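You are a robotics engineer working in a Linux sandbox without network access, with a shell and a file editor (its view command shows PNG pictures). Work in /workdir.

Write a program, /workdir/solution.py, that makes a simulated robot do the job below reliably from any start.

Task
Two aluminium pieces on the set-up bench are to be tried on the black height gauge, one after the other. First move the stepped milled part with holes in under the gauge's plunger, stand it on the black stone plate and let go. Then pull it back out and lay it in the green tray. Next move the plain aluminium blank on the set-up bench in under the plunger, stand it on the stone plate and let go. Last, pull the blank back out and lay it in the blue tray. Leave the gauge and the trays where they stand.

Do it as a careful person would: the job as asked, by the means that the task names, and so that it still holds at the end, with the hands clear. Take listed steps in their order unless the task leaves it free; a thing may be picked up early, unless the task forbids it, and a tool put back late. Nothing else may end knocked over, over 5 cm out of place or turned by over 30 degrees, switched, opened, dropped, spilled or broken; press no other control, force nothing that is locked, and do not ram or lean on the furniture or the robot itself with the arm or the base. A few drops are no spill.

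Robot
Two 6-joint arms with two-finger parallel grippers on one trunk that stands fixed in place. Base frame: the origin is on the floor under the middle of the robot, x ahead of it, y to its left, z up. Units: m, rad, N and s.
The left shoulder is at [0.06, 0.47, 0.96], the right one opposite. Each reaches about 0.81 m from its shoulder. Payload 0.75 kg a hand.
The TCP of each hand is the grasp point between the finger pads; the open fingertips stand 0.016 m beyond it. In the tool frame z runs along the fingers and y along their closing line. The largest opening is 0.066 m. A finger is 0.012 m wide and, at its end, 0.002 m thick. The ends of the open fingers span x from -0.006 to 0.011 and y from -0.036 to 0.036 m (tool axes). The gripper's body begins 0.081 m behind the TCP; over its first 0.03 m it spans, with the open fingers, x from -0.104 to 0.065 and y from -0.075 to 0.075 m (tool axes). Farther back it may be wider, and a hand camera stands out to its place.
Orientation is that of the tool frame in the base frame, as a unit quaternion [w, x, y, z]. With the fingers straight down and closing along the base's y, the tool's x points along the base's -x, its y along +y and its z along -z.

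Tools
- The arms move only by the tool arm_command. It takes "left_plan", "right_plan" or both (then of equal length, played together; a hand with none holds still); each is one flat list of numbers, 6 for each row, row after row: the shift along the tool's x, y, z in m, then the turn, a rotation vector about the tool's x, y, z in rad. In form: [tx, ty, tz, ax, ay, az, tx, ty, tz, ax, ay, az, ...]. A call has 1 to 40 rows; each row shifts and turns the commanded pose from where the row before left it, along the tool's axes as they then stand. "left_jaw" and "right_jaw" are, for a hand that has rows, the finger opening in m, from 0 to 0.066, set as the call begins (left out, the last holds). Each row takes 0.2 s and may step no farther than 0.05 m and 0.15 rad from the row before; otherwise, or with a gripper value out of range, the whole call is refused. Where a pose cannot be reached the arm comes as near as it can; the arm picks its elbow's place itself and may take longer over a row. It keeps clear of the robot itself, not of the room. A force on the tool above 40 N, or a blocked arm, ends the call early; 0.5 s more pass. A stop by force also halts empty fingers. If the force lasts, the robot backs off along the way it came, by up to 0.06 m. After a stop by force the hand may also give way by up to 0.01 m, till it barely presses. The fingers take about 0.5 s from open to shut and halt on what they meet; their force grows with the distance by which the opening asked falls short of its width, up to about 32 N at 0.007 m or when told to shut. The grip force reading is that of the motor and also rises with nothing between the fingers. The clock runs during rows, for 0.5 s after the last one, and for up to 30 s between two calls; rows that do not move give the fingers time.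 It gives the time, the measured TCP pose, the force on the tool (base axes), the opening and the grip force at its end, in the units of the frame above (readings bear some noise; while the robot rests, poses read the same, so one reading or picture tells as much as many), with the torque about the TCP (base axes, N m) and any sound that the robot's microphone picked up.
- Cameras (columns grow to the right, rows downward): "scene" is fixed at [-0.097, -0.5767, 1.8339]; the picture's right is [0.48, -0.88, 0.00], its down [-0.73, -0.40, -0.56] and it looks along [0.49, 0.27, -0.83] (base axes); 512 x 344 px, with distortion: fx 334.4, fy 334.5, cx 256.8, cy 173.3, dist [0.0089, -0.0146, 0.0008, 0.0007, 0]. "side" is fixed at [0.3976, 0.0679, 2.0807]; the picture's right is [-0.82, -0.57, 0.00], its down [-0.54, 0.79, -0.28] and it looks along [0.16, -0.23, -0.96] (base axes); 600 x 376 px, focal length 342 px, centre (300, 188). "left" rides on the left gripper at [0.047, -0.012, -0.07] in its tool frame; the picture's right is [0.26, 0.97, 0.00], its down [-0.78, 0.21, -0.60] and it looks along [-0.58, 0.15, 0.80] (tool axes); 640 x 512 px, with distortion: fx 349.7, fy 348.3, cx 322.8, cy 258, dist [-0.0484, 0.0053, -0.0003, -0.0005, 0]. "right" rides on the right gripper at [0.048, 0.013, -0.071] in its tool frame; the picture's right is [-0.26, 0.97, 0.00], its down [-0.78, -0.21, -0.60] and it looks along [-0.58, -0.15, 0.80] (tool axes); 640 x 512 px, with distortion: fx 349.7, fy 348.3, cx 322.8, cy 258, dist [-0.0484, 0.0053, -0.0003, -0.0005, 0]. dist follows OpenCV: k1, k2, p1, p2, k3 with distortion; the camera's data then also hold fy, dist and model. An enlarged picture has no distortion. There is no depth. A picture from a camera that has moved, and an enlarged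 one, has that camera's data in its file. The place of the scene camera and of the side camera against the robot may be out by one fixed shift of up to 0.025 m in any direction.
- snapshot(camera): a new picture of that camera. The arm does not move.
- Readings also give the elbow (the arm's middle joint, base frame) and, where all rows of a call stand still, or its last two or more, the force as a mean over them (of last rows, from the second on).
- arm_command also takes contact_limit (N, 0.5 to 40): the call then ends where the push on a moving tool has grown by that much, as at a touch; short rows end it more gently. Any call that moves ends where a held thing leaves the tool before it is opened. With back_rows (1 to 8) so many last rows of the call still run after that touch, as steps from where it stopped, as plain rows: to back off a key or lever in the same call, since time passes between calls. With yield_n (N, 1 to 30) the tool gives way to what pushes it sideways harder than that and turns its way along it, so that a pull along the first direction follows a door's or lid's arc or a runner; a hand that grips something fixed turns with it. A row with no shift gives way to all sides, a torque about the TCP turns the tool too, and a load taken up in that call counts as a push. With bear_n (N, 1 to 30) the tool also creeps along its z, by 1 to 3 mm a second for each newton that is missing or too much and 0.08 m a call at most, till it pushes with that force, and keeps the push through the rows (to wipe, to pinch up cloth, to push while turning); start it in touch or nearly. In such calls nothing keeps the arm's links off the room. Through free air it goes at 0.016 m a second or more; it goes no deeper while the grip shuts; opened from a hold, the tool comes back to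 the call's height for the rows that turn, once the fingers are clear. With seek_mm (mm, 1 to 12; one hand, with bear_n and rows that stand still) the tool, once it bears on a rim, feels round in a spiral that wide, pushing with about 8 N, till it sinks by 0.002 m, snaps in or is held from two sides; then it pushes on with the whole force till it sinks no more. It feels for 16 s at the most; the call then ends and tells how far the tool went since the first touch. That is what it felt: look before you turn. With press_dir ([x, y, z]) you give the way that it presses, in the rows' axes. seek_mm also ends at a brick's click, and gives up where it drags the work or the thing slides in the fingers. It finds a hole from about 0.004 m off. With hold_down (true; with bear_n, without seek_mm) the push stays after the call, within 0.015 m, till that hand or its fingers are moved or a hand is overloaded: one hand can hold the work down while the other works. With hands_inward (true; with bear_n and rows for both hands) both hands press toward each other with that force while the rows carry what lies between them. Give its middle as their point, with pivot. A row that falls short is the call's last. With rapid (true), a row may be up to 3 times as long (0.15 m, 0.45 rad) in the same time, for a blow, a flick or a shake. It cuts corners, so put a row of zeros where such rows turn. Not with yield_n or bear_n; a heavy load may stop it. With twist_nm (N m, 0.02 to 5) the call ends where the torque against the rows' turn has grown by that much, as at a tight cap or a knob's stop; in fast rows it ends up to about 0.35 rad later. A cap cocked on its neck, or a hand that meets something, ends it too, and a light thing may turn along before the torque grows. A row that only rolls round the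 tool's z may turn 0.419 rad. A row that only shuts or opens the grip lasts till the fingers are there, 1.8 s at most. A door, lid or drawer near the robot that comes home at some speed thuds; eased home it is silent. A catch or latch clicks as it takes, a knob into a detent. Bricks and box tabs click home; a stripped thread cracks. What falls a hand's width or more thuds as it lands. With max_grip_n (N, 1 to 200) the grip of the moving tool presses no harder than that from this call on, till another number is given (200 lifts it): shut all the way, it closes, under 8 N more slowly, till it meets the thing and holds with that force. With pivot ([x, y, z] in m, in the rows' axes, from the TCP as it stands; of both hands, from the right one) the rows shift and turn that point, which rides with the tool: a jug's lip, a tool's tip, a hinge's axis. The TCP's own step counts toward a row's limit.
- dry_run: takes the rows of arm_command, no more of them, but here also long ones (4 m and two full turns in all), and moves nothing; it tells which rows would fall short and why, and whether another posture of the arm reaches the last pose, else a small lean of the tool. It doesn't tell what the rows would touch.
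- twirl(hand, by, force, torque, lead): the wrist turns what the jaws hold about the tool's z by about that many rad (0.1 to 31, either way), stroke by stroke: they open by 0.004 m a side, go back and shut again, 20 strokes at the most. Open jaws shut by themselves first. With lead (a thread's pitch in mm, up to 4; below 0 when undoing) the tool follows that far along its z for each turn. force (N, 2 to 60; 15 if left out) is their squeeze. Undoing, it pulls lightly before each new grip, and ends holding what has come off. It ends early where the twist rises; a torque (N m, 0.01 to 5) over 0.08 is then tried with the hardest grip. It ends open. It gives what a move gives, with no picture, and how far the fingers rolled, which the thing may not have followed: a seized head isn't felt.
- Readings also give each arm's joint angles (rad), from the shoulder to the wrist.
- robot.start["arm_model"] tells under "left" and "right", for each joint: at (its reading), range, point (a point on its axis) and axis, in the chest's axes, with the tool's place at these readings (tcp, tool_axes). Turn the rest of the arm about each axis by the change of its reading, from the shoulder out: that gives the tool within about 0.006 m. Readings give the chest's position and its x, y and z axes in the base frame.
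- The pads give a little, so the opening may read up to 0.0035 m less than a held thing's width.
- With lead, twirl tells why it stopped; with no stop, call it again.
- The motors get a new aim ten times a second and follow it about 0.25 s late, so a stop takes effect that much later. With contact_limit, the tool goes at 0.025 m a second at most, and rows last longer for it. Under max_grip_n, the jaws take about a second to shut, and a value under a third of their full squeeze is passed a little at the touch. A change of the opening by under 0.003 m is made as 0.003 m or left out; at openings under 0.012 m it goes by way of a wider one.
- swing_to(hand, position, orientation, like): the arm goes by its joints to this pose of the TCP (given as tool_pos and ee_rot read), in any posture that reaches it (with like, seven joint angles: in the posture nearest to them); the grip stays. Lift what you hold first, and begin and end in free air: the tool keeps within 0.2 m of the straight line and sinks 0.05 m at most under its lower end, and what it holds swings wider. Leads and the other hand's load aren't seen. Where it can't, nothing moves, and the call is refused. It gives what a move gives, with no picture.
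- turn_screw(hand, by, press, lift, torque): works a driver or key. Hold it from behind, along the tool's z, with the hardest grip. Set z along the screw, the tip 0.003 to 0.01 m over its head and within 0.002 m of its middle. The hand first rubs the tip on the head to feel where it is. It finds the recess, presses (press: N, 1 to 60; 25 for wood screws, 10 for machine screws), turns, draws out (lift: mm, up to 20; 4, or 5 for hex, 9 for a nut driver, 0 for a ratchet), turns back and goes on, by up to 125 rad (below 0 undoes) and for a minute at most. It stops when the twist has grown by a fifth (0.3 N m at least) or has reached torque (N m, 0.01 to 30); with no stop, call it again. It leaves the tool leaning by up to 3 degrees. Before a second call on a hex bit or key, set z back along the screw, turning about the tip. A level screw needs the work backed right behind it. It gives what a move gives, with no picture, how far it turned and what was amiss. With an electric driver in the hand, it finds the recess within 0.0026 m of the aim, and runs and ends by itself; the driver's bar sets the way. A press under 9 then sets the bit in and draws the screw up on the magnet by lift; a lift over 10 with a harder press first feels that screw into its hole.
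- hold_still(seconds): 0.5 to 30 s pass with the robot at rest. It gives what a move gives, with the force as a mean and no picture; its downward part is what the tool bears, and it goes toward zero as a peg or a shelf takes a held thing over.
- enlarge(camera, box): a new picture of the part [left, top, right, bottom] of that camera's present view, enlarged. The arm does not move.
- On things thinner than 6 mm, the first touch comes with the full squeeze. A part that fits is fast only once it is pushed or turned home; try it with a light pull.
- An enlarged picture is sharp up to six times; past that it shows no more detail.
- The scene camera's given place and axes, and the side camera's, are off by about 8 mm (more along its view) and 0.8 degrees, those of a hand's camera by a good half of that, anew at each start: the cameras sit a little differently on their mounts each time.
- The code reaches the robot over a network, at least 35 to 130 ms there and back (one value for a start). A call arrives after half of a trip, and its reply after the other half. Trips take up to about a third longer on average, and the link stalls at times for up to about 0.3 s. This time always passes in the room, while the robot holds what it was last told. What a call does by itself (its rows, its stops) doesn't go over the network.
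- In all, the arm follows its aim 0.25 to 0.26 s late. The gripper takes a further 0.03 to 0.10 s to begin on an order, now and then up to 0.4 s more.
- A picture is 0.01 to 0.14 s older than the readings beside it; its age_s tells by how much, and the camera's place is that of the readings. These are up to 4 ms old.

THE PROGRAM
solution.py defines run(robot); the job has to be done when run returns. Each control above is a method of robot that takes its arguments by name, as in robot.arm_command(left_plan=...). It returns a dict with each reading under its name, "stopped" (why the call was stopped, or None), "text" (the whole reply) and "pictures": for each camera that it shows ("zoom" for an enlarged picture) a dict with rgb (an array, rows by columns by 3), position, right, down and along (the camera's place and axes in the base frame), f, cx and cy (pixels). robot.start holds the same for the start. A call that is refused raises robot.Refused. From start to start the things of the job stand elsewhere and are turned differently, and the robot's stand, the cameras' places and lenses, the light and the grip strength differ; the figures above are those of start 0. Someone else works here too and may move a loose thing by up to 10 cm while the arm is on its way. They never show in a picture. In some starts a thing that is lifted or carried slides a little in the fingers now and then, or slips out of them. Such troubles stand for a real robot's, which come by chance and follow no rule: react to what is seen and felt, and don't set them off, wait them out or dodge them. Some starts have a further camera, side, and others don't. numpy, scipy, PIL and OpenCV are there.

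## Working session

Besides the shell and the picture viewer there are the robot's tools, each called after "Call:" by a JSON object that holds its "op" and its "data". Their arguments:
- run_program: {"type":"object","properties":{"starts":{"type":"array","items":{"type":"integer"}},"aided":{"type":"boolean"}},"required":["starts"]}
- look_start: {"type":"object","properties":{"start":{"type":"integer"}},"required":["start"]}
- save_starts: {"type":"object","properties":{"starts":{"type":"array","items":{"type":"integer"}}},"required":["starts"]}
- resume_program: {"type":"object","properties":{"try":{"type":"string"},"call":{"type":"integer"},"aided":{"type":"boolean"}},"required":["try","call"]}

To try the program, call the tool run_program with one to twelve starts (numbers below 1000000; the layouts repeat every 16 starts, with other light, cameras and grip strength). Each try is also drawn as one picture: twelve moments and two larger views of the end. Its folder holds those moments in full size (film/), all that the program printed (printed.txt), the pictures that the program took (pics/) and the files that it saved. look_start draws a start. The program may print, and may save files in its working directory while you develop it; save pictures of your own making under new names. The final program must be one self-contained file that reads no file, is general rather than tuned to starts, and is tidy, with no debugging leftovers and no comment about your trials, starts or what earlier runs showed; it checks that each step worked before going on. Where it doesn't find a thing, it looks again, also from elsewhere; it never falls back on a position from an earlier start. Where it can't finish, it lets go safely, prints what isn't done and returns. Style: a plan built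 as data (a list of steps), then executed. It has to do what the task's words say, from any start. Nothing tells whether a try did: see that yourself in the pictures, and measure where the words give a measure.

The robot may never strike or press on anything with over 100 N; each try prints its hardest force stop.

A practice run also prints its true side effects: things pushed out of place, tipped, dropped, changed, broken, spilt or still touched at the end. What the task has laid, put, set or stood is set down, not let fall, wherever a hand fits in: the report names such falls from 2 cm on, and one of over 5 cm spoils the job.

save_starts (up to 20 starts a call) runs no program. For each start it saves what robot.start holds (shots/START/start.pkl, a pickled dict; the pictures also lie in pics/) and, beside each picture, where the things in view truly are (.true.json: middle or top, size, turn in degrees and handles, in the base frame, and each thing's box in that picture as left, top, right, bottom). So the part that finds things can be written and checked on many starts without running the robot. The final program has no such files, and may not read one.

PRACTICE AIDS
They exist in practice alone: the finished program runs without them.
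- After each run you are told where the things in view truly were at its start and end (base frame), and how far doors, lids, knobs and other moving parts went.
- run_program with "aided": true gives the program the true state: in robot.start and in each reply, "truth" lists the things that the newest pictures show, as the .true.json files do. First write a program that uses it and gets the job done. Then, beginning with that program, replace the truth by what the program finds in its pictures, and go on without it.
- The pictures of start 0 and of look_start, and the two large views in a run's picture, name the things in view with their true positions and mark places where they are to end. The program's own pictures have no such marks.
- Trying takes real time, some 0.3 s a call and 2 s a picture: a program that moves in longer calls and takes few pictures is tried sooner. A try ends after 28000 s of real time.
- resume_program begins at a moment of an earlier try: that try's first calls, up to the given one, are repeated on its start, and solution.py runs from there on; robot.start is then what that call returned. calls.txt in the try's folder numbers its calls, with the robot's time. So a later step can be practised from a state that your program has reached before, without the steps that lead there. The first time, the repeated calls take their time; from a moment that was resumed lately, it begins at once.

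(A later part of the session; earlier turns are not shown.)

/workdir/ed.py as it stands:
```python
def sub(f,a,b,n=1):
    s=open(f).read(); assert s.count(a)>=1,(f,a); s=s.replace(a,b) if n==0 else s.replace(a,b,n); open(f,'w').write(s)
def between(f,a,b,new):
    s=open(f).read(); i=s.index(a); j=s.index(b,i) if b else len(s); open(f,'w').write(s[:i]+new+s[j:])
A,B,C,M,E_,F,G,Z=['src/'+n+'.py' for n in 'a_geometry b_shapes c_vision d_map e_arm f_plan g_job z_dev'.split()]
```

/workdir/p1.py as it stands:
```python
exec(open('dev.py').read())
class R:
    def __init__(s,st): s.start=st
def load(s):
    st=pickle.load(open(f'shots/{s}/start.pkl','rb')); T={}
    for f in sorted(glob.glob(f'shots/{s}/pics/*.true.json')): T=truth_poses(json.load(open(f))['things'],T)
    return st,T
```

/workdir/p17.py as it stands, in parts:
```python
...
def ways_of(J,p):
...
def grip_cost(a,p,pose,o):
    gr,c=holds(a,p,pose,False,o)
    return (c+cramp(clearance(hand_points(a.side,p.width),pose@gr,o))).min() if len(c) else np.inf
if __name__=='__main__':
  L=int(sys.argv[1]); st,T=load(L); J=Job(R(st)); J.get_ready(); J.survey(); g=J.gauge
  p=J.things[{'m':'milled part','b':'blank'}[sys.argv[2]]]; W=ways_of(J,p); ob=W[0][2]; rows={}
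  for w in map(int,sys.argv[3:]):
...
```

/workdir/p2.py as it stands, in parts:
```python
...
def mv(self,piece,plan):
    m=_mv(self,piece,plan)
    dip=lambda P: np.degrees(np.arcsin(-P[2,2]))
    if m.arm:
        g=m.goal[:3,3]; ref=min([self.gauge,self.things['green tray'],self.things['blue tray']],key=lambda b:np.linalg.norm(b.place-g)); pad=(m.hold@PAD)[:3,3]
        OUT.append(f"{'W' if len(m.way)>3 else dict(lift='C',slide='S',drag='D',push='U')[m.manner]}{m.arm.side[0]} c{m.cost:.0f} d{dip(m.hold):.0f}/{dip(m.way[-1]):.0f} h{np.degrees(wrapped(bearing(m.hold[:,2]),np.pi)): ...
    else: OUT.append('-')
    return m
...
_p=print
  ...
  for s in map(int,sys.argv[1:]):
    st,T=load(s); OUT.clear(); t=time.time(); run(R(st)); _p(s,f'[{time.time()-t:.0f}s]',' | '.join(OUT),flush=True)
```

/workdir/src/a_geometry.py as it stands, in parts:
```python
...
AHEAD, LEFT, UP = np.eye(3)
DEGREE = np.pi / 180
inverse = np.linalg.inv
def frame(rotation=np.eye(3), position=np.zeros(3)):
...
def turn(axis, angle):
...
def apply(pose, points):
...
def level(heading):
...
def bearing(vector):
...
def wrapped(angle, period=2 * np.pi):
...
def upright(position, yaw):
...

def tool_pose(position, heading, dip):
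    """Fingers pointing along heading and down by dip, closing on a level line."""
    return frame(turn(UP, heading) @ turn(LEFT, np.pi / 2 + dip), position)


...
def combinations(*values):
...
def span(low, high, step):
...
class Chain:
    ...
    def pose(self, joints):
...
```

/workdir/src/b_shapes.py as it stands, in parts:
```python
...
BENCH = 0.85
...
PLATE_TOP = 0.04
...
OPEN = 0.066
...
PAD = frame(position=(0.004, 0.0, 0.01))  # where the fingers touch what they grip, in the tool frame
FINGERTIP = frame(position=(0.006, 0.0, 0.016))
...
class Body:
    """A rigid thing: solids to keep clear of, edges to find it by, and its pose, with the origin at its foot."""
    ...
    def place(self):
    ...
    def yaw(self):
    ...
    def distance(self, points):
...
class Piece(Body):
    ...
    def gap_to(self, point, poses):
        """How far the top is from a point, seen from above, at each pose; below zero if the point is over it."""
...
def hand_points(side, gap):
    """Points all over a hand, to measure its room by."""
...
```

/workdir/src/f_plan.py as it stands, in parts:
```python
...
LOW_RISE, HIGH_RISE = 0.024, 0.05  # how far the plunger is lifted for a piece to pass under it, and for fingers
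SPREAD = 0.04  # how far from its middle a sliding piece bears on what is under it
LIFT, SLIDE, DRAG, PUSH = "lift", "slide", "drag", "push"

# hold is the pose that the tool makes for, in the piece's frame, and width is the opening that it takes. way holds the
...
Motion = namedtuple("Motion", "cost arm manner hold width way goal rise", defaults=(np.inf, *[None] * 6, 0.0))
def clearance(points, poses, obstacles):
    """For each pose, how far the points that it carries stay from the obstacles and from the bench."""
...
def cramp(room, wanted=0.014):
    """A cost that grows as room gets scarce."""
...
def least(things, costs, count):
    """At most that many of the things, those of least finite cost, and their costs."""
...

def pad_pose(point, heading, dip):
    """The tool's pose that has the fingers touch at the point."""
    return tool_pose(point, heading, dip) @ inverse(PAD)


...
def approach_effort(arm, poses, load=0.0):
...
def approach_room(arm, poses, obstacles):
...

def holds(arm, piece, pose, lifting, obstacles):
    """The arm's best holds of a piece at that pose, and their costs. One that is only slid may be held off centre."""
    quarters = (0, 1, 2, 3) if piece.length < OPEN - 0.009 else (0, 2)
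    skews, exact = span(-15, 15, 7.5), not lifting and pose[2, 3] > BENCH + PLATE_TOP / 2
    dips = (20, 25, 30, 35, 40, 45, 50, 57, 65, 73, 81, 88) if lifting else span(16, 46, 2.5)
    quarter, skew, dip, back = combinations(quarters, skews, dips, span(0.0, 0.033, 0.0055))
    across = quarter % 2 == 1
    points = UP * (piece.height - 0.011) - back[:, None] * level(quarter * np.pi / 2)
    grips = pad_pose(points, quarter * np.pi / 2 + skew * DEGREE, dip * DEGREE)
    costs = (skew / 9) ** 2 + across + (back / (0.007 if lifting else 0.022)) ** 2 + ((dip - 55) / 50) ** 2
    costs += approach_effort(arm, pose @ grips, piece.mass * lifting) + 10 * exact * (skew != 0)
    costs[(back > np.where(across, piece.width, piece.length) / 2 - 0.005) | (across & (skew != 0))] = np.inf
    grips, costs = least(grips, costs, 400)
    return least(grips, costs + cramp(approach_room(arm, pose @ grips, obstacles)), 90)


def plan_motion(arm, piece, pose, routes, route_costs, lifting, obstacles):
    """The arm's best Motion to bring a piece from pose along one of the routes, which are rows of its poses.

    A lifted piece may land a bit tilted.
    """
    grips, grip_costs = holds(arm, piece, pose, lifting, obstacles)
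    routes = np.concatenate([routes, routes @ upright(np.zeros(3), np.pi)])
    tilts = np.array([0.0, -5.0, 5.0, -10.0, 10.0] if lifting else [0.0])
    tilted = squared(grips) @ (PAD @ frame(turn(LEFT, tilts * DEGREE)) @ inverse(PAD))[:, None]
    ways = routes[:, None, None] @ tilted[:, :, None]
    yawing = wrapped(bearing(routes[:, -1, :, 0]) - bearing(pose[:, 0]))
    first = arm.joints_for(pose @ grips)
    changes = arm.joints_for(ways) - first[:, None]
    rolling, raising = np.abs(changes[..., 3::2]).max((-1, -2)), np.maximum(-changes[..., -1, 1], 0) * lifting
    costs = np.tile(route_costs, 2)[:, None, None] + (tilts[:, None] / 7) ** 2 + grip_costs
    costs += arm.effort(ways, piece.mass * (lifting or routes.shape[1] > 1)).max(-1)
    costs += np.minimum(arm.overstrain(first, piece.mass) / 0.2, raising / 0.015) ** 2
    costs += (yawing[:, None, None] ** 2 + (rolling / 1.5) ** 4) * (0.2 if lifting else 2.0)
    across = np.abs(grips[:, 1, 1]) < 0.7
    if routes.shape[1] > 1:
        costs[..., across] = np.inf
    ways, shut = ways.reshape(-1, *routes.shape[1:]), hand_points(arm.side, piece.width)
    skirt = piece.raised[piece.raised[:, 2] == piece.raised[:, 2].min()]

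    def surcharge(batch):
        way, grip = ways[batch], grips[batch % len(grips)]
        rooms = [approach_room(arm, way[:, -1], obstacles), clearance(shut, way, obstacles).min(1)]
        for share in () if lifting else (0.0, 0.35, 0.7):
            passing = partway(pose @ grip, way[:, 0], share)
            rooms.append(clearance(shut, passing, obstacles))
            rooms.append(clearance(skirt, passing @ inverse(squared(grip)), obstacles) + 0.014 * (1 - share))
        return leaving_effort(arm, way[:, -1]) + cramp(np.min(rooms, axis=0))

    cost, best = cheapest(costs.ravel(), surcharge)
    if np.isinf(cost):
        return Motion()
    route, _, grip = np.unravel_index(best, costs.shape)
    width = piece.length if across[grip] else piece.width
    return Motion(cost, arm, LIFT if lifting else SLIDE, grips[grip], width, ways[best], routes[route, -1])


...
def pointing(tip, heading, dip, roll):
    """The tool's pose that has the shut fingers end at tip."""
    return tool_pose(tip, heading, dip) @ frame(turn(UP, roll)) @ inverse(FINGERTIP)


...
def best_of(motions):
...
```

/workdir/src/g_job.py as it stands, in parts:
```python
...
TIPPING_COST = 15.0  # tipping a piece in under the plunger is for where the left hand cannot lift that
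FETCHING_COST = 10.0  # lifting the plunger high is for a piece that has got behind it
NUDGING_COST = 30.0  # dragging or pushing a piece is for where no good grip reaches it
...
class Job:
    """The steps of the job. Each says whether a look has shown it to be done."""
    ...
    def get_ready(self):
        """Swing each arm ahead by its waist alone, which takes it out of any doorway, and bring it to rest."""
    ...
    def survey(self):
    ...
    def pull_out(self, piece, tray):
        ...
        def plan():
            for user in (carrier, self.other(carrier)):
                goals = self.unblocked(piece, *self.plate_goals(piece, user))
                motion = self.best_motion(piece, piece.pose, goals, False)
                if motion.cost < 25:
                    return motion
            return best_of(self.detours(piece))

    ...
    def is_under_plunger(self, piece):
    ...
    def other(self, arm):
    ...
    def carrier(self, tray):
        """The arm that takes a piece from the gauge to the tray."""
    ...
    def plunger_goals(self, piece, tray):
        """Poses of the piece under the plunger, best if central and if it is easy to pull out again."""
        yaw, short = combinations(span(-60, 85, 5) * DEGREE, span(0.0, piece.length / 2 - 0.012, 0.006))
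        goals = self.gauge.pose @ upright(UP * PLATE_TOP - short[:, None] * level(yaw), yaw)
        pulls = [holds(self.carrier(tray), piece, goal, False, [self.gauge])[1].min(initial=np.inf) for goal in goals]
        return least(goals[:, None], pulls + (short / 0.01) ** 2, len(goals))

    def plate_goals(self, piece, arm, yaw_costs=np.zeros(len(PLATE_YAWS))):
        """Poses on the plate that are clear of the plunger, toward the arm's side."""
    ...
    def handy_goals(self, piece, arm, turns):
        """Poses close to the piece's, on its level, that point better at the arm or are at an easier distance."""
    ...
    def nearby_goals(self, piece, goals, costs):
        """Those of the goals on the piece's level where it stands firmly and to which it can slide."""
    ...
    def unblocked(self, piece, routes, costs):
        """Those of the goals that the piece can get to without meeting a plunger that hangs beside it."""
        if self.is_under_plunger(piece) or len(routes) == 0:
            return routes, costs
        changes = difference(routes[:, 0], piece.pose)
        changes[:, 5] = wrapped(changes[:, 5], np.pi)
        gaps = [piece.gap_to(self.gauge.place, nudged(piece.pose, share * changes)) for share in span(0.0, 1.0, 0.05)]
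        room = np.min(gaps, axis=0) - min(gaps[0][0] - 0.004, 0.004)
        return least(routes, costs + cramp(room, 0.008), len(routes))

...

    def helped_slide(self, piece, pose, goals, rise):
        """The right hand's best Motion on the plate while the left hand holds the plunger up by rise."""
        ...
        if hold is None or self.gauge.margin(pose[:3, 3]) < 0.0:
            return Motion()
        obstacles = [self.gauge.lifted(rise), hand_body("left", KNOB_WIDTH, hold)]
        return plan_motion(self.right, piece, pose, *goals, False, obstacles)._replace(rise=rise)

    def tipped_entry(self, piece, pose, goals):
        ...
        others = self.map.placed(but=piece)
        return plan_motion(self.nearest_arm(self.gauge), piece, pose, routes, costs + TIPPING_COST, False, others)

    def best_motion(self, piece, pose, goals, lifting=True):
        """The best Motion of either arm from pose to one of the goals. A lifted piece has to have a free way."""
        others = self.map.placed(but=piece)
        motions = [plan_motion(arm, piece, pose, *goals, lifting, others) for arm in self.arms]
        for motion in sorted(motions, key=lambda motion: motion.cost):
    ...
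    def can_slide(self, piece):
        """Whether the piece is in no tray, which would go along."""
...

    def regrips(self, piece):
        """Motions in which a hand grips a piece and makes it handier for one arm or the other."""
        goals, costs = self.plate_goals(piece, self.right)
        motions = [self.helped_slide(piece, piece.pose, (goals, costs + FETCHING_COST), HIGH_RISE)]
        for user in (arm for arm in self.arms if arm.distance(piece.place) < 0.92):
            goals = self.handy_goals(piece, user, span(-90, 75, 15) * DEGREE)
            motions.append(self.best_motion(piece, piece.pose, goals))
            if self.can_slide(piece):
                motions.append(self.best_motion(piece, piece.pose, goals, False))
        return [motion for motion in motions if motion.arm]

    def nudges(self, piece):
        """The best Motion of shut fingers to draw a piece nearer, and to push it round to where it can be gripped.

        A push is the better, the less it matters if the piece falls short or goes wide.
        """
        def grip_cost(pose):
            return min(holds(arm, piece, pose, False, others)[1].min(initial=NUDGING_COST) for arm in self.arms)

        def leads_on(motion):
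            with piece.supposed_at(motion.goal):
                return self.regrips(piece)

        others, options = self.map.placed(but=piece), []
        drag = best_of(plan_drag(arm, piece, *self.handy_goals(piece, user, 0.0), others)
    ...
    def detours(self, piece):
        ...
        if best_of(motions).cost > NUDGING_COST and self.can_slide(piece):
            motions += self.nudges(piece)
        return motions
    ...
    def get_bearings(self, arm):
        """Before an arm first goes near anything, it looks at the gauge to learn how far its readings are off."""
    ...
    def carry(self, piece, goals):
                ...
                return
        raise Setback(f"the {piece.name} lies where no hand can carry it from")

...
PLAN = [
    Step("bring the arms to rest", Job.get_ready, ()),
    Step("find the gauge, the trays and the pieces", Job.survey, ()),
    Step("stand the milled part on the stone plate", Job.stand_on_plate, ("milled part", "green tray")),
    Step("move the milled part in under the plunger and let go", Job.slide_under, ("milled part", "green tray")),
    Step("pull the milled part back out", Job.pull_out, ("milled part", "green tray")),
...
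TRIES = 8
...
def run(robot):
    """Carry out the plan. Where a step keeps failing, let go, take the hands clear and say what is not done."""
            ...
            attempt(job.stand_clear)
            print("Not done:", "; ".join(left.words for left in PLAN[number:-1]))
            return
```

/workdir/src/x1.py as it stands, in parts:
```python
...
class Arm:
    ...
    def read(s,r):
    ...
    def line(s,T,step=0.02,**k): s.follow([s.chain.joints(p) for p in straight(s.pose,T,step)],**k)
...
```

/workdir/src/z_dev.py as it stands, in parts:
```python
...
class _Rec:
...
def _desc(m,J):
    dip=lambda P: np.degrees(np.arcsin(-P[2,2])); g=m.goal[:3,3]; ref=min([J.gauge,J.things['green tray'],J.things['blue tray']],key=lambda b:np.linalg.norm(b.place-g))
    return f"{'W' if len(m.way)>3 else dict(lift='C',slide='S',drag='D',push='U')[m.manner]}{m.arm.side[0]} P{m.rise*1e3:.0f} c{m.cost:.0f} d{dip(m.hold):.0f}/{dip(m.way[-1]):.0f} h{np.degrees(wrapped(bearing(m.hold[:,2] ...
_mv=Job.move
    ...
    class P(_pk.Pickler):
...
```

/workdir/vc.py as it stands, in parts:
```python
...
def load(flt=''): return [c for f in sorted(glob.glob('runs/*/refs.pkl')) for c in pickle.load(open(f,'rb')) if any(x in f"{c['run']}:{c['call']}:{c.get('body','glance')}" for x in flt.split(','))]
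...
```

```bash
cd /workdir; cat > p22.py <<'EOF'
# p22.py Lm yaw... : families of rough grips
exec(open('p17.py').read().split("if __name__=='__main__':\n  L")[0])
def family(arm,p,ob,flip,top,maxskew,roll=0):
    q,skew,dip,back=combinations(range(4) if p.length<.06 else (0,2),span(-maxskew,maxskew,5),span(16,46,2.5),span(-.003,.033,.003))
    pts=UP*(p.height-top)-back[:,None]*level(q*np.pi/2)
    G_=tool_pose(pts,q*np.pi/2+skew*DEGREE,dip*DEGREE)@frame(turn(UP,flip*np.pi))@inverse(PAD); P=p.pose@G_
    half=np.where(q%2,p.width,p.length)/2; wide=np.where(q%2,p.length,p.width)/2
    deep=(half-back)*np.cos(skew*DEGREE)-wide*np.abs(np.sin(skew*DEGREE))
    c=approach_effort(arm,P); c[deep<.0015]=np.inf
    i=np.flatnonzero(np.isfinite(c))
    if not len(i): return None
    i=i[clearance(arm.points,P[i],ob)>.004]
    if not len(i): return None
    room=approach_room(arm,P[i],ob); i=i[room>.004]; room=room[room>.004]
    if not len(i): return None
    ok=approach_room(arm,P[i],[p])>.002; i,room=i[ok],room[ok]
    return room.max() if len(i) else None
if __name__=='__main__':
  arg=sys.argv[1]; L=int(arg[:-1]); st,T=load(L); J=Job(R(st)); J.get_ready(); J.survey(); g=J.gauge
  p=J.things[{'m':'milled part','b':'blank'}[arg[-1]]]; W=ways_of(J,p); ob=W[0][2]; rows={}
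  for w in map(int,sys.argv[2:]):
    for x in (30,20,10,0):
        s=''
        for y in (55,40,25,10,-5,-20):
            p.pose=g.pose@upright((x/1e3,y/1e3,PLATE_TOP),w*DEGREE); t=''
            if p.distance(apply(g.pose,(0,.106,.043)))<.014 or abs(p.gap_to(g.place,p.pose))<.003: s+='       .'; continue
            for n,a,o in W:
                if grip_cost(a,p,p.pose,o)<25: t='o'; break
            if not t:
                for f,args in (('s',(0,.011,25)),('h',(0,.007,25)),('F',(1,.011,25))):
                    ks=[(family(a,p,o,*args) or 0,n) for n,a,o in W]; k,n=max(ks)
                    if k and not(f=='h' and t): t+=f'{f}{n}{min(k*1e3,9):.0f}'
            s+=(('_' if p.gap_to(g.place,p.pose)<.003 else '')+(t or '#')).rjust(8)
        rows[x]=rows.get(x,'')+s+' |'
  _p(arg,sys.argv[2:],(g.place[:2]*1e3).round()); [_p(f'{x:4d}',r) for x,r in rows.items()]
EOF
(python p22.py 9m 60 30 0; python p22.py 9b 60 23 ; python p22.py 7m 30 60 )> o1.txt & (python p22.py 6m 60 30 0; python p22.py 6b 55 23; python p22.py 14m 65; python p22.py 0m 60) > o2.txt; wait; cat o1.txt o2.txt
```

```text
9m ['60', '30', '0'] [654.  75.]
  30        #       #       #     Fl9     Fl9  sH9Fl9 |       #     Fl5     Fl9     Fl9     Fl9     FH4 |       #       #       o       .       .  sl9Fl9 |
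  20        #       #     Fl5       .  sH8Fl9       o |       #       o       . _sl9Fl9       .       o |       o       o       o      _o      _o  sl9Fl9 |
  10        .       #       . _sl9Fl9       .       o |       o       #       .      _o      _o       o |       o       o       o      _o      _o       o |
   0        .     sl5       .      _o      _o      _o |       o       #       o      _o      _o       o |       o       o       o      _o      _o       o |
9b ['60', '23'] [654.  75.]
  30        #       #      _#      _#       o       o |       #  sl5Fl5       .      _o      _o       o |
  20        #       #      _#      _o      _o       . |       o       #      _o      _o      _o       . |
  10        .       .      _#      _o      _o      _o |       o       o      _o      _o      _o       . |
   0        .      _#      _o      _o      _o      _o |       o       o       .      _o      _o      _o |
7m ['30', '60'] [638. 125.]
  30        #     Fl9     Fl9       o  sl5Fl9     Fl7 |       #       #       #     Fl9     Fl9     Fl9 |
  20        #       o       .      _o       .       o |       #       #     Fl5       .     Fl9     Fl9 |
  10        o       #       .      _o      _o       o |       .     Fl5       . _sl9Fl9       .  sl7Fl9 |
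   0        o       #       o      _o      _o       o |       .  sl5Fl6       . _sl9Fl9 _sl9Fl9      _o |
6m ['60', '30', '0'] [670.  77.]
  30        #       #       #     Fl9     Fl9     Fl9 |       #     Fl4     Fl9     Fl9       #       # |       #       #       o       .       .  sl9Fl9 |
  20        #       #     Fl5       .  hl4Fl9     Fl9 |       #       #       . _sl9Fl9       .       # |       o       o       o _sl9Fl9      _o  sl9Fl9 |
  10        .       #       . _sl9Fl9       .       o |       o       #       . _sl9Fl9 _sl9Fl9       o |       o       o       o      _o      _o       o |
   0        .     sl5       . _sl9Fl9      _o      _o |       o       #       o      _o      _o       o |       o       o       o      _o      _o       o |
6b ['55', '23'] [670.  77.]
  30        #       #       .      _#       .       o |       #  sl4Fl4       .      _o _sl9Fl9       o |
  20        #       #      _#      _#      _#       . |       o       #      _o      _o      _o       . |
  10        .       .      _#      _#      _o      _o |       o       o      _o      _o      _o       . |
   0        .       .      _#      _o      _o      _o |       o       o       .      _o      _o      _o |
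14m ['65'] [620.  18.]
  30        #     FH9       o       o       o       o |
  20      FH4     FH9       o       .       o       o |
  10        .       o       .      _o       .       o |
   0        .       o      _o      _o      _o      _o |
0m ['60'] [ 632. -175.]
  30      Fr8  hr6Fr9  sr9Fr9  sr9Fr9       o       o |
  20      Fr7       o       o       .       o       o |
  10        .       o       .      _o       .       o |
   0        .  sr6Fr9       .      _o      _o      _o |
```

```bash
cd /workdir; python jumps.py 016 | cut -c1-160 | head -60
```

```text
022_start36 L4 ['b g5 [-42 -42  60]->[-1 12 60] d68']
022_start38 L6 ['b g4 [ -69 -504  -87]->[ -53 -460   -2] d47', 'b g4 [ -53 -460   -2]->[  20 -501   89] d84']
028_start50 L2 ['m g2 [ 3 -1 70]->[-29  49  73] d59']
028_start53 L5 ['m g1 [-41 -34  84]->[ 4 45 83] d91']
031_start53 L5 ['m g1 [ -62 -118  -85]->[   5 -102  -37] d69', 'm g1 [   5 -102  -37]->[ -20 -119   35] d30', 'm g1 [ -20 -119   35]->[ -5 -93 -50] d30', 'm g1 
034_start62 L14 ['b g5 [-53 -40  61]->[-12  -8  61] d52']
035_start78 L14 ['m g1 [-37 -33  67]->[ 23 -14  53] d63']
037_start72 L8 ['b g4 [ -15 -535  -24]->[  29 -516   73] d48', 'b g4 [  29 -516   73]->[  58 -509  -21] d30']
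041_start50 L2 ['b g0 [ -20 -435  -15]->[ -53 -509  -17] d81']
042_start114 L2 ['b g5 [-52 -32  15]->[21 -9 15] d77']
042_start116 L4 ['m g1 [-42 -36  68]->[ 0 30 66] d78']
042_start117 L5 ['m g2 [ 4 -1 80]->[24 22 83] d30']
042_start118 L6 ['m g3 [-53 -48  57]->[ 9 -2 57] d77']
042_start119 L7 ['b g6 [-57 -45  31]->[-13  39  31] d95']
042_start120 L8 ['m g1 [-62 -51  61]->[ 2 16 55] d93']
042_start121 L9 ['m g1 [-58 -50  60]->[-16  31  59] d91']
042_start122 L10 ['m g1 [-38 -31  68]->[21  1 71] d67']
042_start123 L11 ['m g3 [-51  21  60]->[-21  14  54] d31']
042_start126 L14 ['b g5 [-52 -41  62]->[ 6 12 62] d79']
043_start22 L6 ['b g6 [ -5 -11  55]->[113  95  15] d159', 'b g6 [113  95  15]->[ -4 -14  54] d160']
044_start40 L8 ['m g6 [-25  13  34]->[ 1 26 35] d29']
045_start124 L12 ['m g3 [-50  20  67]->[-26   1  70] d31']
045_start137 L9 ['m g1 [-59 -51  61]->[16  7 61] d95']
045_start152 L8 ['m g1 [-49 -50  59]->[ 10 -11  56] d71']
045_start153 L9 ['b g6 [-58 -50  23]->[-29   8  21] d65']
84 runs
```

```bash
cd /workdir; python - <<'EOF'
from ed import *
sub(A,'''def tool_pose(position, heading, dip):
    """Fingers pointing along heading and down by dip, closing on a level line."""
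    return frame(turn(UP, heading) @ turn(LEFT, np.pi / 2 + dip), position)
''','''def tool_pose(position, heading, dip, roll=0.0):
    """Fingers pointing along heading and down by dip; without roll, they close on a level line."""
    return frame(turn(UP, heading) @ turn(LEFT, np.pi / 2 + dip) @ turn(UP, roll), position)
''')
sub(F,'''LIFT, SLIDE, DRAG, PUSH = "lift", "slide", "drag", "push"
''','''# Manners of moving a piece. To fetch it is to slide it by whatever hold is to be had.
LIFT, SLIDE, FETCH, DRAG, PUSH = "lift", "slide", "fetch", "drag", "push"
''')
sub(F,'''SPREAD = 0.04  # how far from its middle a sliding piece bears on what is under it
''','''SPREAD = 0.04  # how far from its middle a sliding piece bears on what is under it

''')
sub(F,'''def pad_pose(point, heading, dip):
    """The tool's pose that has the fingers touch at the point."""
    return tool_pose(point, heading, dip) @ inverse(PAD)
''','''def pad_pose(point, heading, dip, roll=0.0):
    """The tool's pose that has the fingers touch at the point."""
    return tool_pose(point, heading, dip, roll) @ inverse(PAD)
''')
sub(F,'''    return tool_pose(tip, heading, dip) @ frame(turn(UP, roll)) @ inverse(FINGERTIP)''','''    return tool_pose(tip, heading, dip, roll) @ inverse(FINGERTIP)''')
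between(F,'def holds(','    routes = np.concatenate([routes, routes @','''def holds(arm, piece, pose, manner, obstacles):
    """The arm's best holds of a piece at that pose, and their costs.

    A piece that is only slid may be held off centre. To fetch it, the hand may also be far askew or upside down.
    """
    lifting, rough = manner == LIFT, manner == FETCH
    quarters = (0, 1, 2, 3) if piece.length < OPEN - 0.009 else (0, 2)
    dips = (20, 25, 30, 35, 40, 45, 50, 57, 65, 73, 81, 88) if lifting else span(16, 46, 2.5)
    skews, step, rolls = (span(-20, 20, 5), 0.003, (0.0, np.pi)) if rough else (span(-15, 15, 7.5), 0.0055, 0.0)
    quarter, skew, dip, back, roll = combinations(quarters, skews, dips, span(0.0, 0.033, step), rolls)
    across = quarter % 2 == 1
    points = UP * (piece.height - 0.011) - back[:, None] * level(quarter * np.pi / 2)
    grips = pad_pose(points, quarter * np.pi / 2 + skew * DEGREE, dip * DEGREE, roll)
    costs = (skew / 9) ** 2 + across + (back / (0.007 if lifting else 0.022)) ** 2 + ((dip - 55) / 50) ** 2 + roll
    costs += approach_effort(arm, pose @ grips, piece.mass * lifting)
    depth, width = np.where(across, [[piece.width], [piece.length]], [[piece.length], [piece.width]]) / 2
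    if rough:
        costs[depth - back - width * np.tan(np.abs(skew) * DEGREE) < 0.003] = np.inf
        obstacles = [*obstacles, Body(piece.name, piece.solids, pose=pose)]
    else:
        costs += 10 * (skew != 0) * (manner == SLIDE and pose[2, 3] > BENCH + PLATE_TOP / 2)
        costs[(depth - back < 0.005) | (across & (skew != 0))] = np.inf
    grips, costs = least(grips, costs, 4000 if rough else 400)
    return least(grips, costs + cramp(approach_room(arm, pose @ grips, obstacles)), 90)


def plan_motion(arm, piece, pose, routes, route_costs, manner, obstacles):
    """The arm's best Motion to bring a piece from pose along one of the routes, which are rows of its poses.

    A lifted piece may land a bit tilted.
    """
    lifting = manner == LIFT
    grips, grip_costs = holds(arm, piece, pose, manner, obstacles)
''')
sub(F,'Motion(cost, arm, LIFT if lifting else SLIDE, grips[grip]','Motion(cost, arm, manner, grips[grip]')
s=open(G).read()
s=s.replace('self.best_motion(piece, piece.pose, goals, False)\n                if motion.cost < 25','self.best_motion(piece, piece.pose, goals, SLIDE)\n                if motion.cost < 25')
s=s.replace('holds(self.carrier(tray), piece, goal, False,','holds(self.carrier(tray), piece, goal, SLIDE,')
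s=s.replace('def helped_slide(self, piece, pose, goals, rise):','def helped_slide(self, piece, pose, goals, rise, manner=SLIDE):').replace('*goals, False, obstacles)._replace','*goals, manner, obstacles)._replace')
s=s.replace('costs + TIPPING_COST, False, others','costs + TIPPING_COST, SLIDE, others')
s=s.replace('def best_motion(self, piece, pose, goals, lifting=True):','def best_motion(self, piece, pose, goals, manner=LIFT):').replace('*goals, lifting, others) for arm','*goals, manner, others) for arm')
s=s.replace('holds(arm, piece, pose, False, others)','holds(arm, piece, pose, SLIDE, others)')
open(G,'w').write(s)
between(G,'    def regrips(','    def nudges(','''    def regrips(self, piece, sliding=SLIDE):
        """Motions in which a hand grips a piece and makes it handier for one arm or the other."""
        goals, costs = self.plate_goals(piece, self.right)
        motions = [self.helped_slide(piece, piece.pose, (goals, costs + FETCHING_COST), HIGH_RISE, sliding)]
        for user in (arm for arm in self.arms if arm.distance(piece.place) < 0.92):
            goals = self.handy_goals(piece, user, span(-90, 75, 15) * DEGREE)
            motions.append(self.best_motion(piece, piece.pose, goals))
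            if self.can_slide(piece):
                motions.append(self.best_motion(piece, piece.pose, goals, sliding))
        return [motion for motion in motions if motion.arm]

''')
sub(G,'''            motions += self.nudges(piece)''','''            motions += self.regrips(piece, FETCH)
        if best_of(motions).cost > NUDGING_COST and self.can_slide(piece):
            motions += self.nudges(piece)''')
for f in (Z,'p2.py'): sub(f,"slide='S',","slide='S',fetch='F',")
sub('p17.py','holds(a,p,pose,False,o)','holds(a,p,pose,SLIDE,o)')
EOF
cat p13.py | cut -c1-260; cat all16.sh; cat dev.py | head -8 | cut -c1-200
```

```text
# p13.py L piece x y yaw firststep : go on from a pose on the plate, with traces
src=open('p12.py').read().split("sys.argv.append")[0]; exec(src); ST['done']=1
L,n=int(sys.argv[1]),sys.argv[2]; x,y,w=map(float,sys.argv[3:6]); k=int(sys.argv[6])
def put(J,p,t): p.pose=J.gauge.pose@upright((x/1e3,y/1e3,PLATE_TOP),w*DEGREE); J.get_bearings(J.right); return True
o=2 if n=='m' else 6
PLAN[:]=PLAN[:2]+[PLAN[o]._replace(action=put)]+PLAN[o+k:o+4]+PLAN[10:]
st,T=load(L); run(R(st)); _p(' | '.join(OUT)[:600])
(python3 p2.py 0 1 2 3 4 5 6 7 > o1.txt 2>&1 & python3 p2.py 8 9 10 11 12 13 14 15 > o2.txt 2>&1; wait); cat o1.txt o2.txt | sed -E 's/ d-?[0-9]+\/-?[0-9]+ h/ h/g; s/ b[0-9]+//g; s/ h0//g; s/ e[0-9.\/]+ p[0-9.]+//g; s/(C[lr] c[0-9]+( h-?[0-9]+)?) \([^)]*\)/\1/g; s/ m1[0-9][a-zH]+//g' | paste - - | sed -E 's/\s+/ /g' | cut -c1-230 | head -20
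import pickle,glob,time,json,sys
for f in sorted(glob.glob('src/[a-w]_*.py')): exec(compile(open(f).read(),f,'exec'))
np.set_printoptions(precision=1,suppress=True,linewidth=200)
D=np.radians
turn_z=lambda a: turn(UP,a)
def truth_poses(tr,T=None):
    T={} if T is None else T
    for t in tr or []:
```

```bash
cd /workdir; cat > p23.py <<'EOF'
# p23.py case... (L,m|b,x,y,yaw,step) : mock from a pose on the plate
exec(open('p2.py').read().split("if __name__")[0]); import re
FULL=list(PLAN); TRIES=5
for i,case in enumerate(sys.argv[1:]):
    L,n,x,y,w,k=case.split(','); L,k=int(L),int(k); rng=np.random.default_rng(i)
    def put(J,p,t): p.pose=J.gauge.pose@upright((float(x)/1e3,float(y)/1e3,PLATE_TOP),float(w)*DEGREE); J.get_bearings(J.right); return True
    o=2 if n=='m' else 6
    PLAN[:]=FULL[:2]+[FULL[o]._replace(action=put)]+FULL[o+k:o+4]+FULL[10:]
    st,T=load(L); OUT.clear(); t=time.time(); run(R(st))
    txt=re.sub(r'/-?\d+| b\d+| e[\d./]+ p[\d.]+| roll-?\d+|the milled part|the blank|Setback:','',' | '.join(OUT)).replace('\n','').replace('lies where no hand can carry it from','X')
    _p(case,'FAIL' if 'Not done' in txt else 'ok',f'[{time.time()-t:.0f}s]',txt[:230],flush=True)
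EOF
python - <<'EOF'
from ed import *
sub('p2.py',"{m.arm.side[0]} c{m.cost:.0f}","{m.arm.side[0]}{'^' if m.hold[2,0]>0 else ''} c{m.cost:.0f}")
sub(Z,"{m.arm.side[0]} P{","{m.arm.side[0]}{'^' if m.hold[2,0]>0 else ''} P{")
EOF
python p23.py 9,m,16,7,61,1 6,m,28,-7,53,2 8,m,20,19,65,1 7,m,29,47,-18,3 6,m,10,15,60,1 > o1.txt 2>&1 & python p23.py 6,m,9,-2,57,1 9,m,28,0,60,1 7,m,25,-5,30,1 6,m,25,-15,60,1 0,m,28,20,60,1 > o2.txt 2>&1; wait; cat o1.txt o2.txt | cut -c1-280
```

```text
9,m,16,7,61,1 FAIL [91s] - |   X | - |   X | - |   X | - |   X | - |   X | Not done: move  in under the plunger and let go; pull t
6,m,28,-7,53,2 FAIL [74s] Fl^ c42 d24 h-75 (28,-7;83) m6ga | Fl^ c33 d21 h90 (31,15;-81) m0beH | - |   X | - |   X | - |   X | - |   X | - |   X | Not done: lay  in the green tray
8,m,20,19,65,1 FAIL [96s] - |   X | - |   X | - |   X | - |   X | - |   X | Not done: move  in under the plunger and let go; pull t
7,m,29,47,-18,3 FAIL [79s] - |   X | - |   X | - |   X | - |   X | - |   X | Not done: lay  in the green tray
6,m,10,15,60,1 FAIL [80s] - | - | - | - | - | Not done: pull  back out; lay  in the gr
6,m,9,-2,57,1 ok [6s] Fl c17 d26 h-80 (-47,58;-63) m8ga | Cl c3 d30 h7 (0,0;-65) m9gaH |       
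9,m,28,0,60,1 ok [119s] Fl^ c35 d24 h-75 (28,0;-90) m6beH | Fl^ c42 d24 h90 (29,-18;76) m6gaH | Fl^ c31 d24 h85 (32,2;-88) m6beH | Fl^ c42 d24 h90 (31,-18;77) m6beH | Fl^ c32 d24 h85 (34,1;-86) m6beH |   X | Fl^ c40 d26 h90 (30,-23;64) m8gaH | Fl^ c32 d2
7,m,25,-5,30,1 FAIL [140s] - |   X | - |   X | - |   X | - |   X | - |   X | Not done: move  in under the plunger and let go; pull t
6,m,25,-15,60,1 FAIL [148s] Fl^ c36 d24 h-85 (35,2;-90) m6beH | Fl^ c50 d24 h90 (39,-3;75) m6beH | Fl^ c34 d24 h-85 (35,-3;89) m6beH | Fl^ c47 d24 h90 (34,-5;73) m6beH | Fl^ c36 d24 h90 (36,-5;87) m6beH |   X | Fl^ c48 d24 h90 (36,-4;74) m6beH | Fl^ c33 d24 
0,m,28,20,60,1 ok [138s] Ur c37 d20 h10 (20,29;53) m10ga | Sr c17 d26 h0 (32,16;38) m-1gaH | Sr c67 d26 h-8 (4,46;87) m2gaH | Cr c22 d30 h90 (-44,-34;52) m7ga | Wr c18 d36 h0 (-4,-5;50) m11gaH | Sr c1 d36 h0 (-44,-34;52) m14gaH | Cr c15 d25 h90 (-48,-47;-
```

```bash
cd /workdir; python - <<'EOF'
from ed import *
between(G,'    def regrips(','    def nudges(','''    def regrips(self, piece):
        """Motions in which a hand grips a piece and makes it handier for one arm or the other."""
        motions = [self.recall(piece, SLIDE)]
        for user in (arm for arm in self.arms if arm.distance(piece.place) < 0.92):
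            goals = self.handy_goals(piece, user, span(-90, 75, 15) * DEGREE)
            motions.append(self.best_motion(piece, piece.pose, goals))
            if self.can_slide(piece):
                motions.append(self.best_motion(piece, piece.pose, goals, SLIDE))
        return [motion for motion in motions if motion.arm]

    def recall(self, piece, manner):
        """The Motion that brings a piece back to the front of the plate while the plunger is held high."""
        goals, costs = self.plate_goals(piece, self.right)
        return self.helped_slide(piece, piece.pose, (goals, costs + FETCHING_COST), HIGH_RISE, manner)

    def fetches(self, piece):
        """Motions that slide a piece toward the robot, the farther the better, by whatever hold is to be had."""
        x, y, yaws = combinations(span(-0.06, -0.01, 0.01), span(-0.04, 0.04, 0.01), span(-30, 30, 15) * DEGREE)
        goals = upright(piece.place + np.c_[x, y, np.zeros(len(x))], piece.yaw + yaws)
        goals = self.nearby_goals(piece, goals, (x + 0.06) / 0.003 + (y / 0.03) ** 2 + (yaws / 0.4) ** 2)
        motions = self.recall(piece, FETCH), self.best_motion(piece, piece.pose, goals, FETCH)
        return [motion for motion in motions if motion.arm]

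''')
sub(G,'motions += self.regrips(piece, FETCH)','motions += self.fetches(piece)')
EOF
cat > p24.py <<'EOF'
# p24.py case : FETCH holds
exec(open('p17.py').read().split("if __name__=='__main__':\n  L")[0])
for case in sys.argv[1:]:
    L,n,x,y,w=case.split(',')[:5]; st,T=load(int(L)); J=Job(R(st)); J.get_ready(); J.survey(); g=J.gauge
    p=J.things[{'m':'milled part','b':'blank'}[n]]; p.pose=g.pose@upright((float(x)/1e3,float(y)/1e3,PLATE_TOP),float(w)*DEGREE); out=[]
    for nm,a,o in ways_of(J,p):
        t=time.time(); G_,c=holds(a,p,p.pose,FETCH,o)
        if len(c): out.append(f"{nm}:{len(c)} c{c[0]:.0f} h{np.degrees(bearing(G_[0,:,2])):.0f} d{np.degrees(np.arcsin(-G_[0,2,2])):.0f}{'^' if G_[0,2,0]>0 else ''} {time.time()-t:.1f}s")
    t=time.time(); ms=J.fetches(p)
    _p(case,'gap%.0f'%(p.gap_to(g.place,p.pose)*1e3),out,[(m.arm.side[0],m.rise,round(m.cost),((m.goal[:2,3]-g.place[:2])*1e3).round().astype(int).tolist(),round(np.degrees(wrapped(bearing(m.goal[:,0]),np.pi)))) for m in ms],f'{time.time()-t:.0f}s',flush=True)
EOF
python p24.py 9,m,16,7,61,1 6,m,28,-7,53,2 8,m,20,19,65,1  6,m,10,15,60,1 9,m,10,10,60 9,m,20,-5,60 > o1.txt 2>&1 & python p24.py  9,m,28,0,60,1 7,m,25,-5,30,1 6,m,25,-15,60,1 0,m,28,20,60,1 6,m,0,10,60 6,m,20,-5,60 > o2.txt 2>&1; wait; cat o1.txt o2.txt | cut -c1-280
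```

```text
9,m,16,7,61,1 gap-3 ['l:50 c8 h-80 d26 0.1s'] [] 0s
6,m,28,-7,53,2 gap13 ['l:4 c13 h-75 d28^ 0.1s'] [('l', 0.0, 38, [18, -17], 68)] 0s
8,m,20,19,65,1 gap-2 ['l:45 c8 h-80 d26 0.1s'] [] 1s
6,m,10,15,60,1 gap-10 ['l:53 c8 h-80 d28 0.1s'] [] 3s
9,m,10,10,60 gap-10 ['l:62 c7 h-85 d28 0.1s'] [] 3s
9,m,20,-5,60 gap6 ['r:1 c8 h-10 d16 0.0s', 'l:41 c9 h-85 d36^ 0.1s', 'H:1 c7 h-10 d16 0.0s'] [('r', 0.05, 21, [-52, -42], 75), ('r', 0.0, 27, [0, -45], 60)] 0s
9,m,28,0,60,1 gap10 ['l:15 c11 h-80 d28^ 0.1s'] [] 0s
7,m,25,-5,30,1 gap3 ['l:90 c5 h-10 d28 0.2s'] [] 1s
6,m,25,-15,60,1 gap15 ['l:28 c10 h-85 d28^ 0.1s'] [] 0s
0,m,28,20,60,1 gap4 ['r:90 c2 h5 d28 0.5s'] [] 1s
6,m,0,10,60 gap-9 ['l:90 c6 h-85 d33 0.1s'] [('l', 0.0, 15, [-50, 10], 75)] 1s
6,m,20,-5,60 gap6 ['l:35 c9 h-85 d36^ 0.1s'] [] 0s
```

```bash
cd /workdir; python - <<'EOF'
from ed import *
sub(F,'''    ways, shut = ways.reshape(-1, *routes.shape[1:]), hand_points(arm.side, piece.width)
''','''    ways, widths = ways.reshape(-1, *routes.shape[1:]), (piece.width, piece.length)
    hands = np.array([hand_points(arm.side, width) for width in widths])
''')
sub(F,'''    across = np.abs(grips[:, 1, 1]) < 0.7
    if routes.shape[1] > 1:
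        costs[..., across] = np.inf
''','''    across = (np.abs(grips[:, 1, 1]) < 0.7).astype(int)
    if routes.shape[1] > 1:
        costs[..., across == 1] = np.inf
''')
sub(F,'''        way, grip = ways[batch], grips[batch % len(grips)]
        rooms = [approach_room(arm, way[:, -1], obstacles), clearance(shut, way, obstacles).min(1)]
''','''        way, grip, shut = ways[batch], grips[batch % len(grips)], hands[across[batch % len(grips)]]
        rooms = [approach_room(arm, way[:, -1], obstacles), clearance(shut[:, None], way, obstacles).min(1)]
''')
sub(F,'''    width = piece.length if across[grip] else piece.width
    return Motion(cost, arm, manner, grips[grip], width, ways[best], routes[route, -1])''','''    return Motion(cost, arm, manner, grips[grip], widths[across[grip]], ways[best], routes[route, -1])''')
EOF
python p24.py 9,m,16,7,61,1 6,m,28,-7,53,2 8,m,20,19,65,1  6,m,10,15,60,1 9,m,10,10,60 9,m,20,-5,60 > o1.txt 2>&1 & python p24.py  9,m,28,0,60,1 7,m,25,-5,30,1 6,m,25,-15,60,1 0,m,28,20,60,1 6,m,0,10,60 6,m,20,-5,60 > o2.txt 2>&1; wait; cat o1.txt o2.txt | cut -c1-280
```

```text
9,m,16,7,61,1 gap-3 ['l:50 c8 h-80 d26 0.1s'] [('l', 0.0, 105, [6, -33], 46)] 0s
6,m,28,-7,53,2 gap13 ['l:4 c13 h-75 d28^ 0.1s'] [('l', 0.0, 36, [18, -27], 68)] 0s
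8,m,20,19,65,1 gap-2 ['l:45 c8 h-80 d26 0.1s'] [] 1s
6,m,10,15,60,1 gap-10 ['l:53 c8 h-80 d28 0.1s'] [('l', 0.0, 11, [-50, 15], 75)] 0s
9,m,10,10,60 gap-10 ['l:62 c7 h-85 d28 0.1s'] [('l', 0.0, 10, [-50, 10], 75)] 0s
9,m,20,-5,60 gap6 ['r:1 c8 h-10 d16 0.0s', 'l:41 c9 h-85 d36^ 0.1s', 'H:1 c7 h-10 d16 0.0s'] [('r', 0.05, 21, [-52, -42], 75), ('r', 0.0, 27, [0, -45], 60)] 0s
9,m,28,0,60,1 gap10 ['l:15 c11 h-80 d28^ 0.1s'] [('l', 0.0, 35, [18, -20], 75)] 0s
7,m,25,-5,30,1 gap3 ['l:90 c5 h-10 d28 0.3s'] [] 1s
6,m,25,-15,60,1 gap15 ['l:28 c10 h-85 d28^ 0.1s'] [('l', 0.0, 197, [5, -35], 45)] 0s
0,m,28,20,60,1 gap4 ['r:90 c2 h5 d28 0.7s'] [] 2s
6,m,0,10,60 gap-9 ['l:90 c6 h-85 d33 0.1s'] [('l', 0.0, 11, [-50, 10], 75)] 0s
6,m,20,-5,60 gap6 ['l:35 c9 h-85 d36^ 0.1s'] [] 0s
```

```bash
cd /workdir; python - <<'EOF'
from ed import *
sub(G,'''        if self.is_under_plunger(piece) or len(routes) == 0:''','''        if piece.gap_to(self.gauge.place, piece.pose) < 0.0 or len(routes) == 0:''')
sub('p23.py','TRIES=5','TRIES=3')
EOF
python p23.py 9,m,16,7,61,1 6,m,28,-7,53,1 8,m,20,19,65,1  6,m,10,15,60,1 9,m,10,10,60,1 9,m,20,-5,60,1 > o1.txt 2>&1 & python p23.py  9,m,28,0,60,1 6,m,25,-15,60,1 6,m,0,10,60,1 6,m,20,-5,60,1 6,m,15,0,60,1 > o2.txt 2>&1; wait; cat o1.txt o2.txt | cut -c1-280
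```

```text
9,m,16,7,61,1 ok [17s] Fl^ c11 d31 h-80 (-44,7;76) m12ga | Cl c11 d40 h90 (-52,-42;68) m15gaH | P24 | Sr c7 d16 h0 (-5,-11;65) m3blH | LIMIT[ 0.2  0.4 -2.8][ 2.6  1.1 -0.3] | Sl c4 d18 h90 (-44,46;75) m9gaH | Cl c1 d45 h90 (0,0;-69) m15grH |       
6,m,28,-7,53,1 FAIL [78s] Fl^ c36 d26 h-75 (18,-27;68) m5ga | - |   X | - |   X | - |   X | Not done: move  in under the plunger and let go; pull t
8,m,20,19,65,1 ok [17s] Fl^ c16 d38 h-75 (-40,19;80) m4gaH | Cl c9 d40 h90 (-52,-42;68) m15gaH | P24 | Sr c6 d16 h0 (-3,-5;65) m3blH | LIMIT[ 0.2  0.3 -2.7][ 2.6  1.1 -0.3] | Sl c3 d21 h90 (-44,38;75) m13ga | Cl c1 d45 h90 (0,0;-61) m15grH |       
6,m,10,15,60,1 ok [4s] Fl c11 d28 h-80 (-50,15;75) m6gaH | Cl c1 d40 h90 (0,0;-65) m15grH |       
9,m,10,10,60,1 ok [3s] Fl c10 d28 h-80 (-50,10;75) m9ga | Cl c1 d45 h90 (0,0;-69) m15grH |       
9,m,20,-5,60,1 ok [18s] P50 | Fr c21 d16 h-10 (-52,-42;75) m3blH | Cl c11 d30 h90 (-52,-42;75) m15gaH | P24 | Sr c7 d16 h0 (-5,-11;65) m3blH | LIMIT[ 0.2  0.3 -2.8][ 2.7  1.1 -0.3] | Sl c4 d21 h90 (-44,38;75) m13gaH | Cl c1 d45 h90 (0,0;-69) m15grH |    
9,m,28,0,60,1 ok [58s] Fl^ c35 d24 h-80 (18,-20;75) m6beH | Fl^ c33 d33 h90 (8,-30;61) m4gaH | Cr c29 d20 h-8 (-52,-42;83) m9blH | P24 | Sr c7 d16 h0 (-5,-11;65) m3blH | LIMIT[ 0.2  0.5 -2.8][ 2.6  1.1 -0.3] | Sl c3 d16 h90 (-44,46;75) m12ga | Cl c1 d45
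6,m,25,-15,60,1 ok [38s] LIMIT[0.1 0.2 2.2][0.8 0.4 3. ] | LIMIT[-0.8  0.2 -3. ][0.1 0.3 3. ] | Fl^ c197 d28 h-80 (5,-35;45) m-12gaH | P50 | Sr c19 d26 h0 (-60,-50;60) m17gaH | Cl c17 d40 h90 (-60,-50;60) m15gaH | P24 | Sr c11 d26 h0 (-12,-14;50) m16gaH |
6,m,0,10,60,1 ok [3s] Fl c11 d31 h-85 (-50,10;75) m10ga | Cl c1 d40 h90 (0,0;-65) m15grH |       
6,m,20,-5,60,1 FAIL [52s] - |   X | - |   X | - |   X | Not done: move  in under the plunger and let go; pull t
6,m,15,0,60,1 ok [14s] Fl^ c11 d33 h-80 (-45,0;75) m11ga | Cl c17 d35 h90 (-60,-50;68) m15gaH | P24 | Sr c11 d24 h0 (-12,-14;50) m14blH | Sr c5 d21 h0 (-52,22;60) m14bl | Cl c1 d45 h90 (0,0;55) m15grH |       
```

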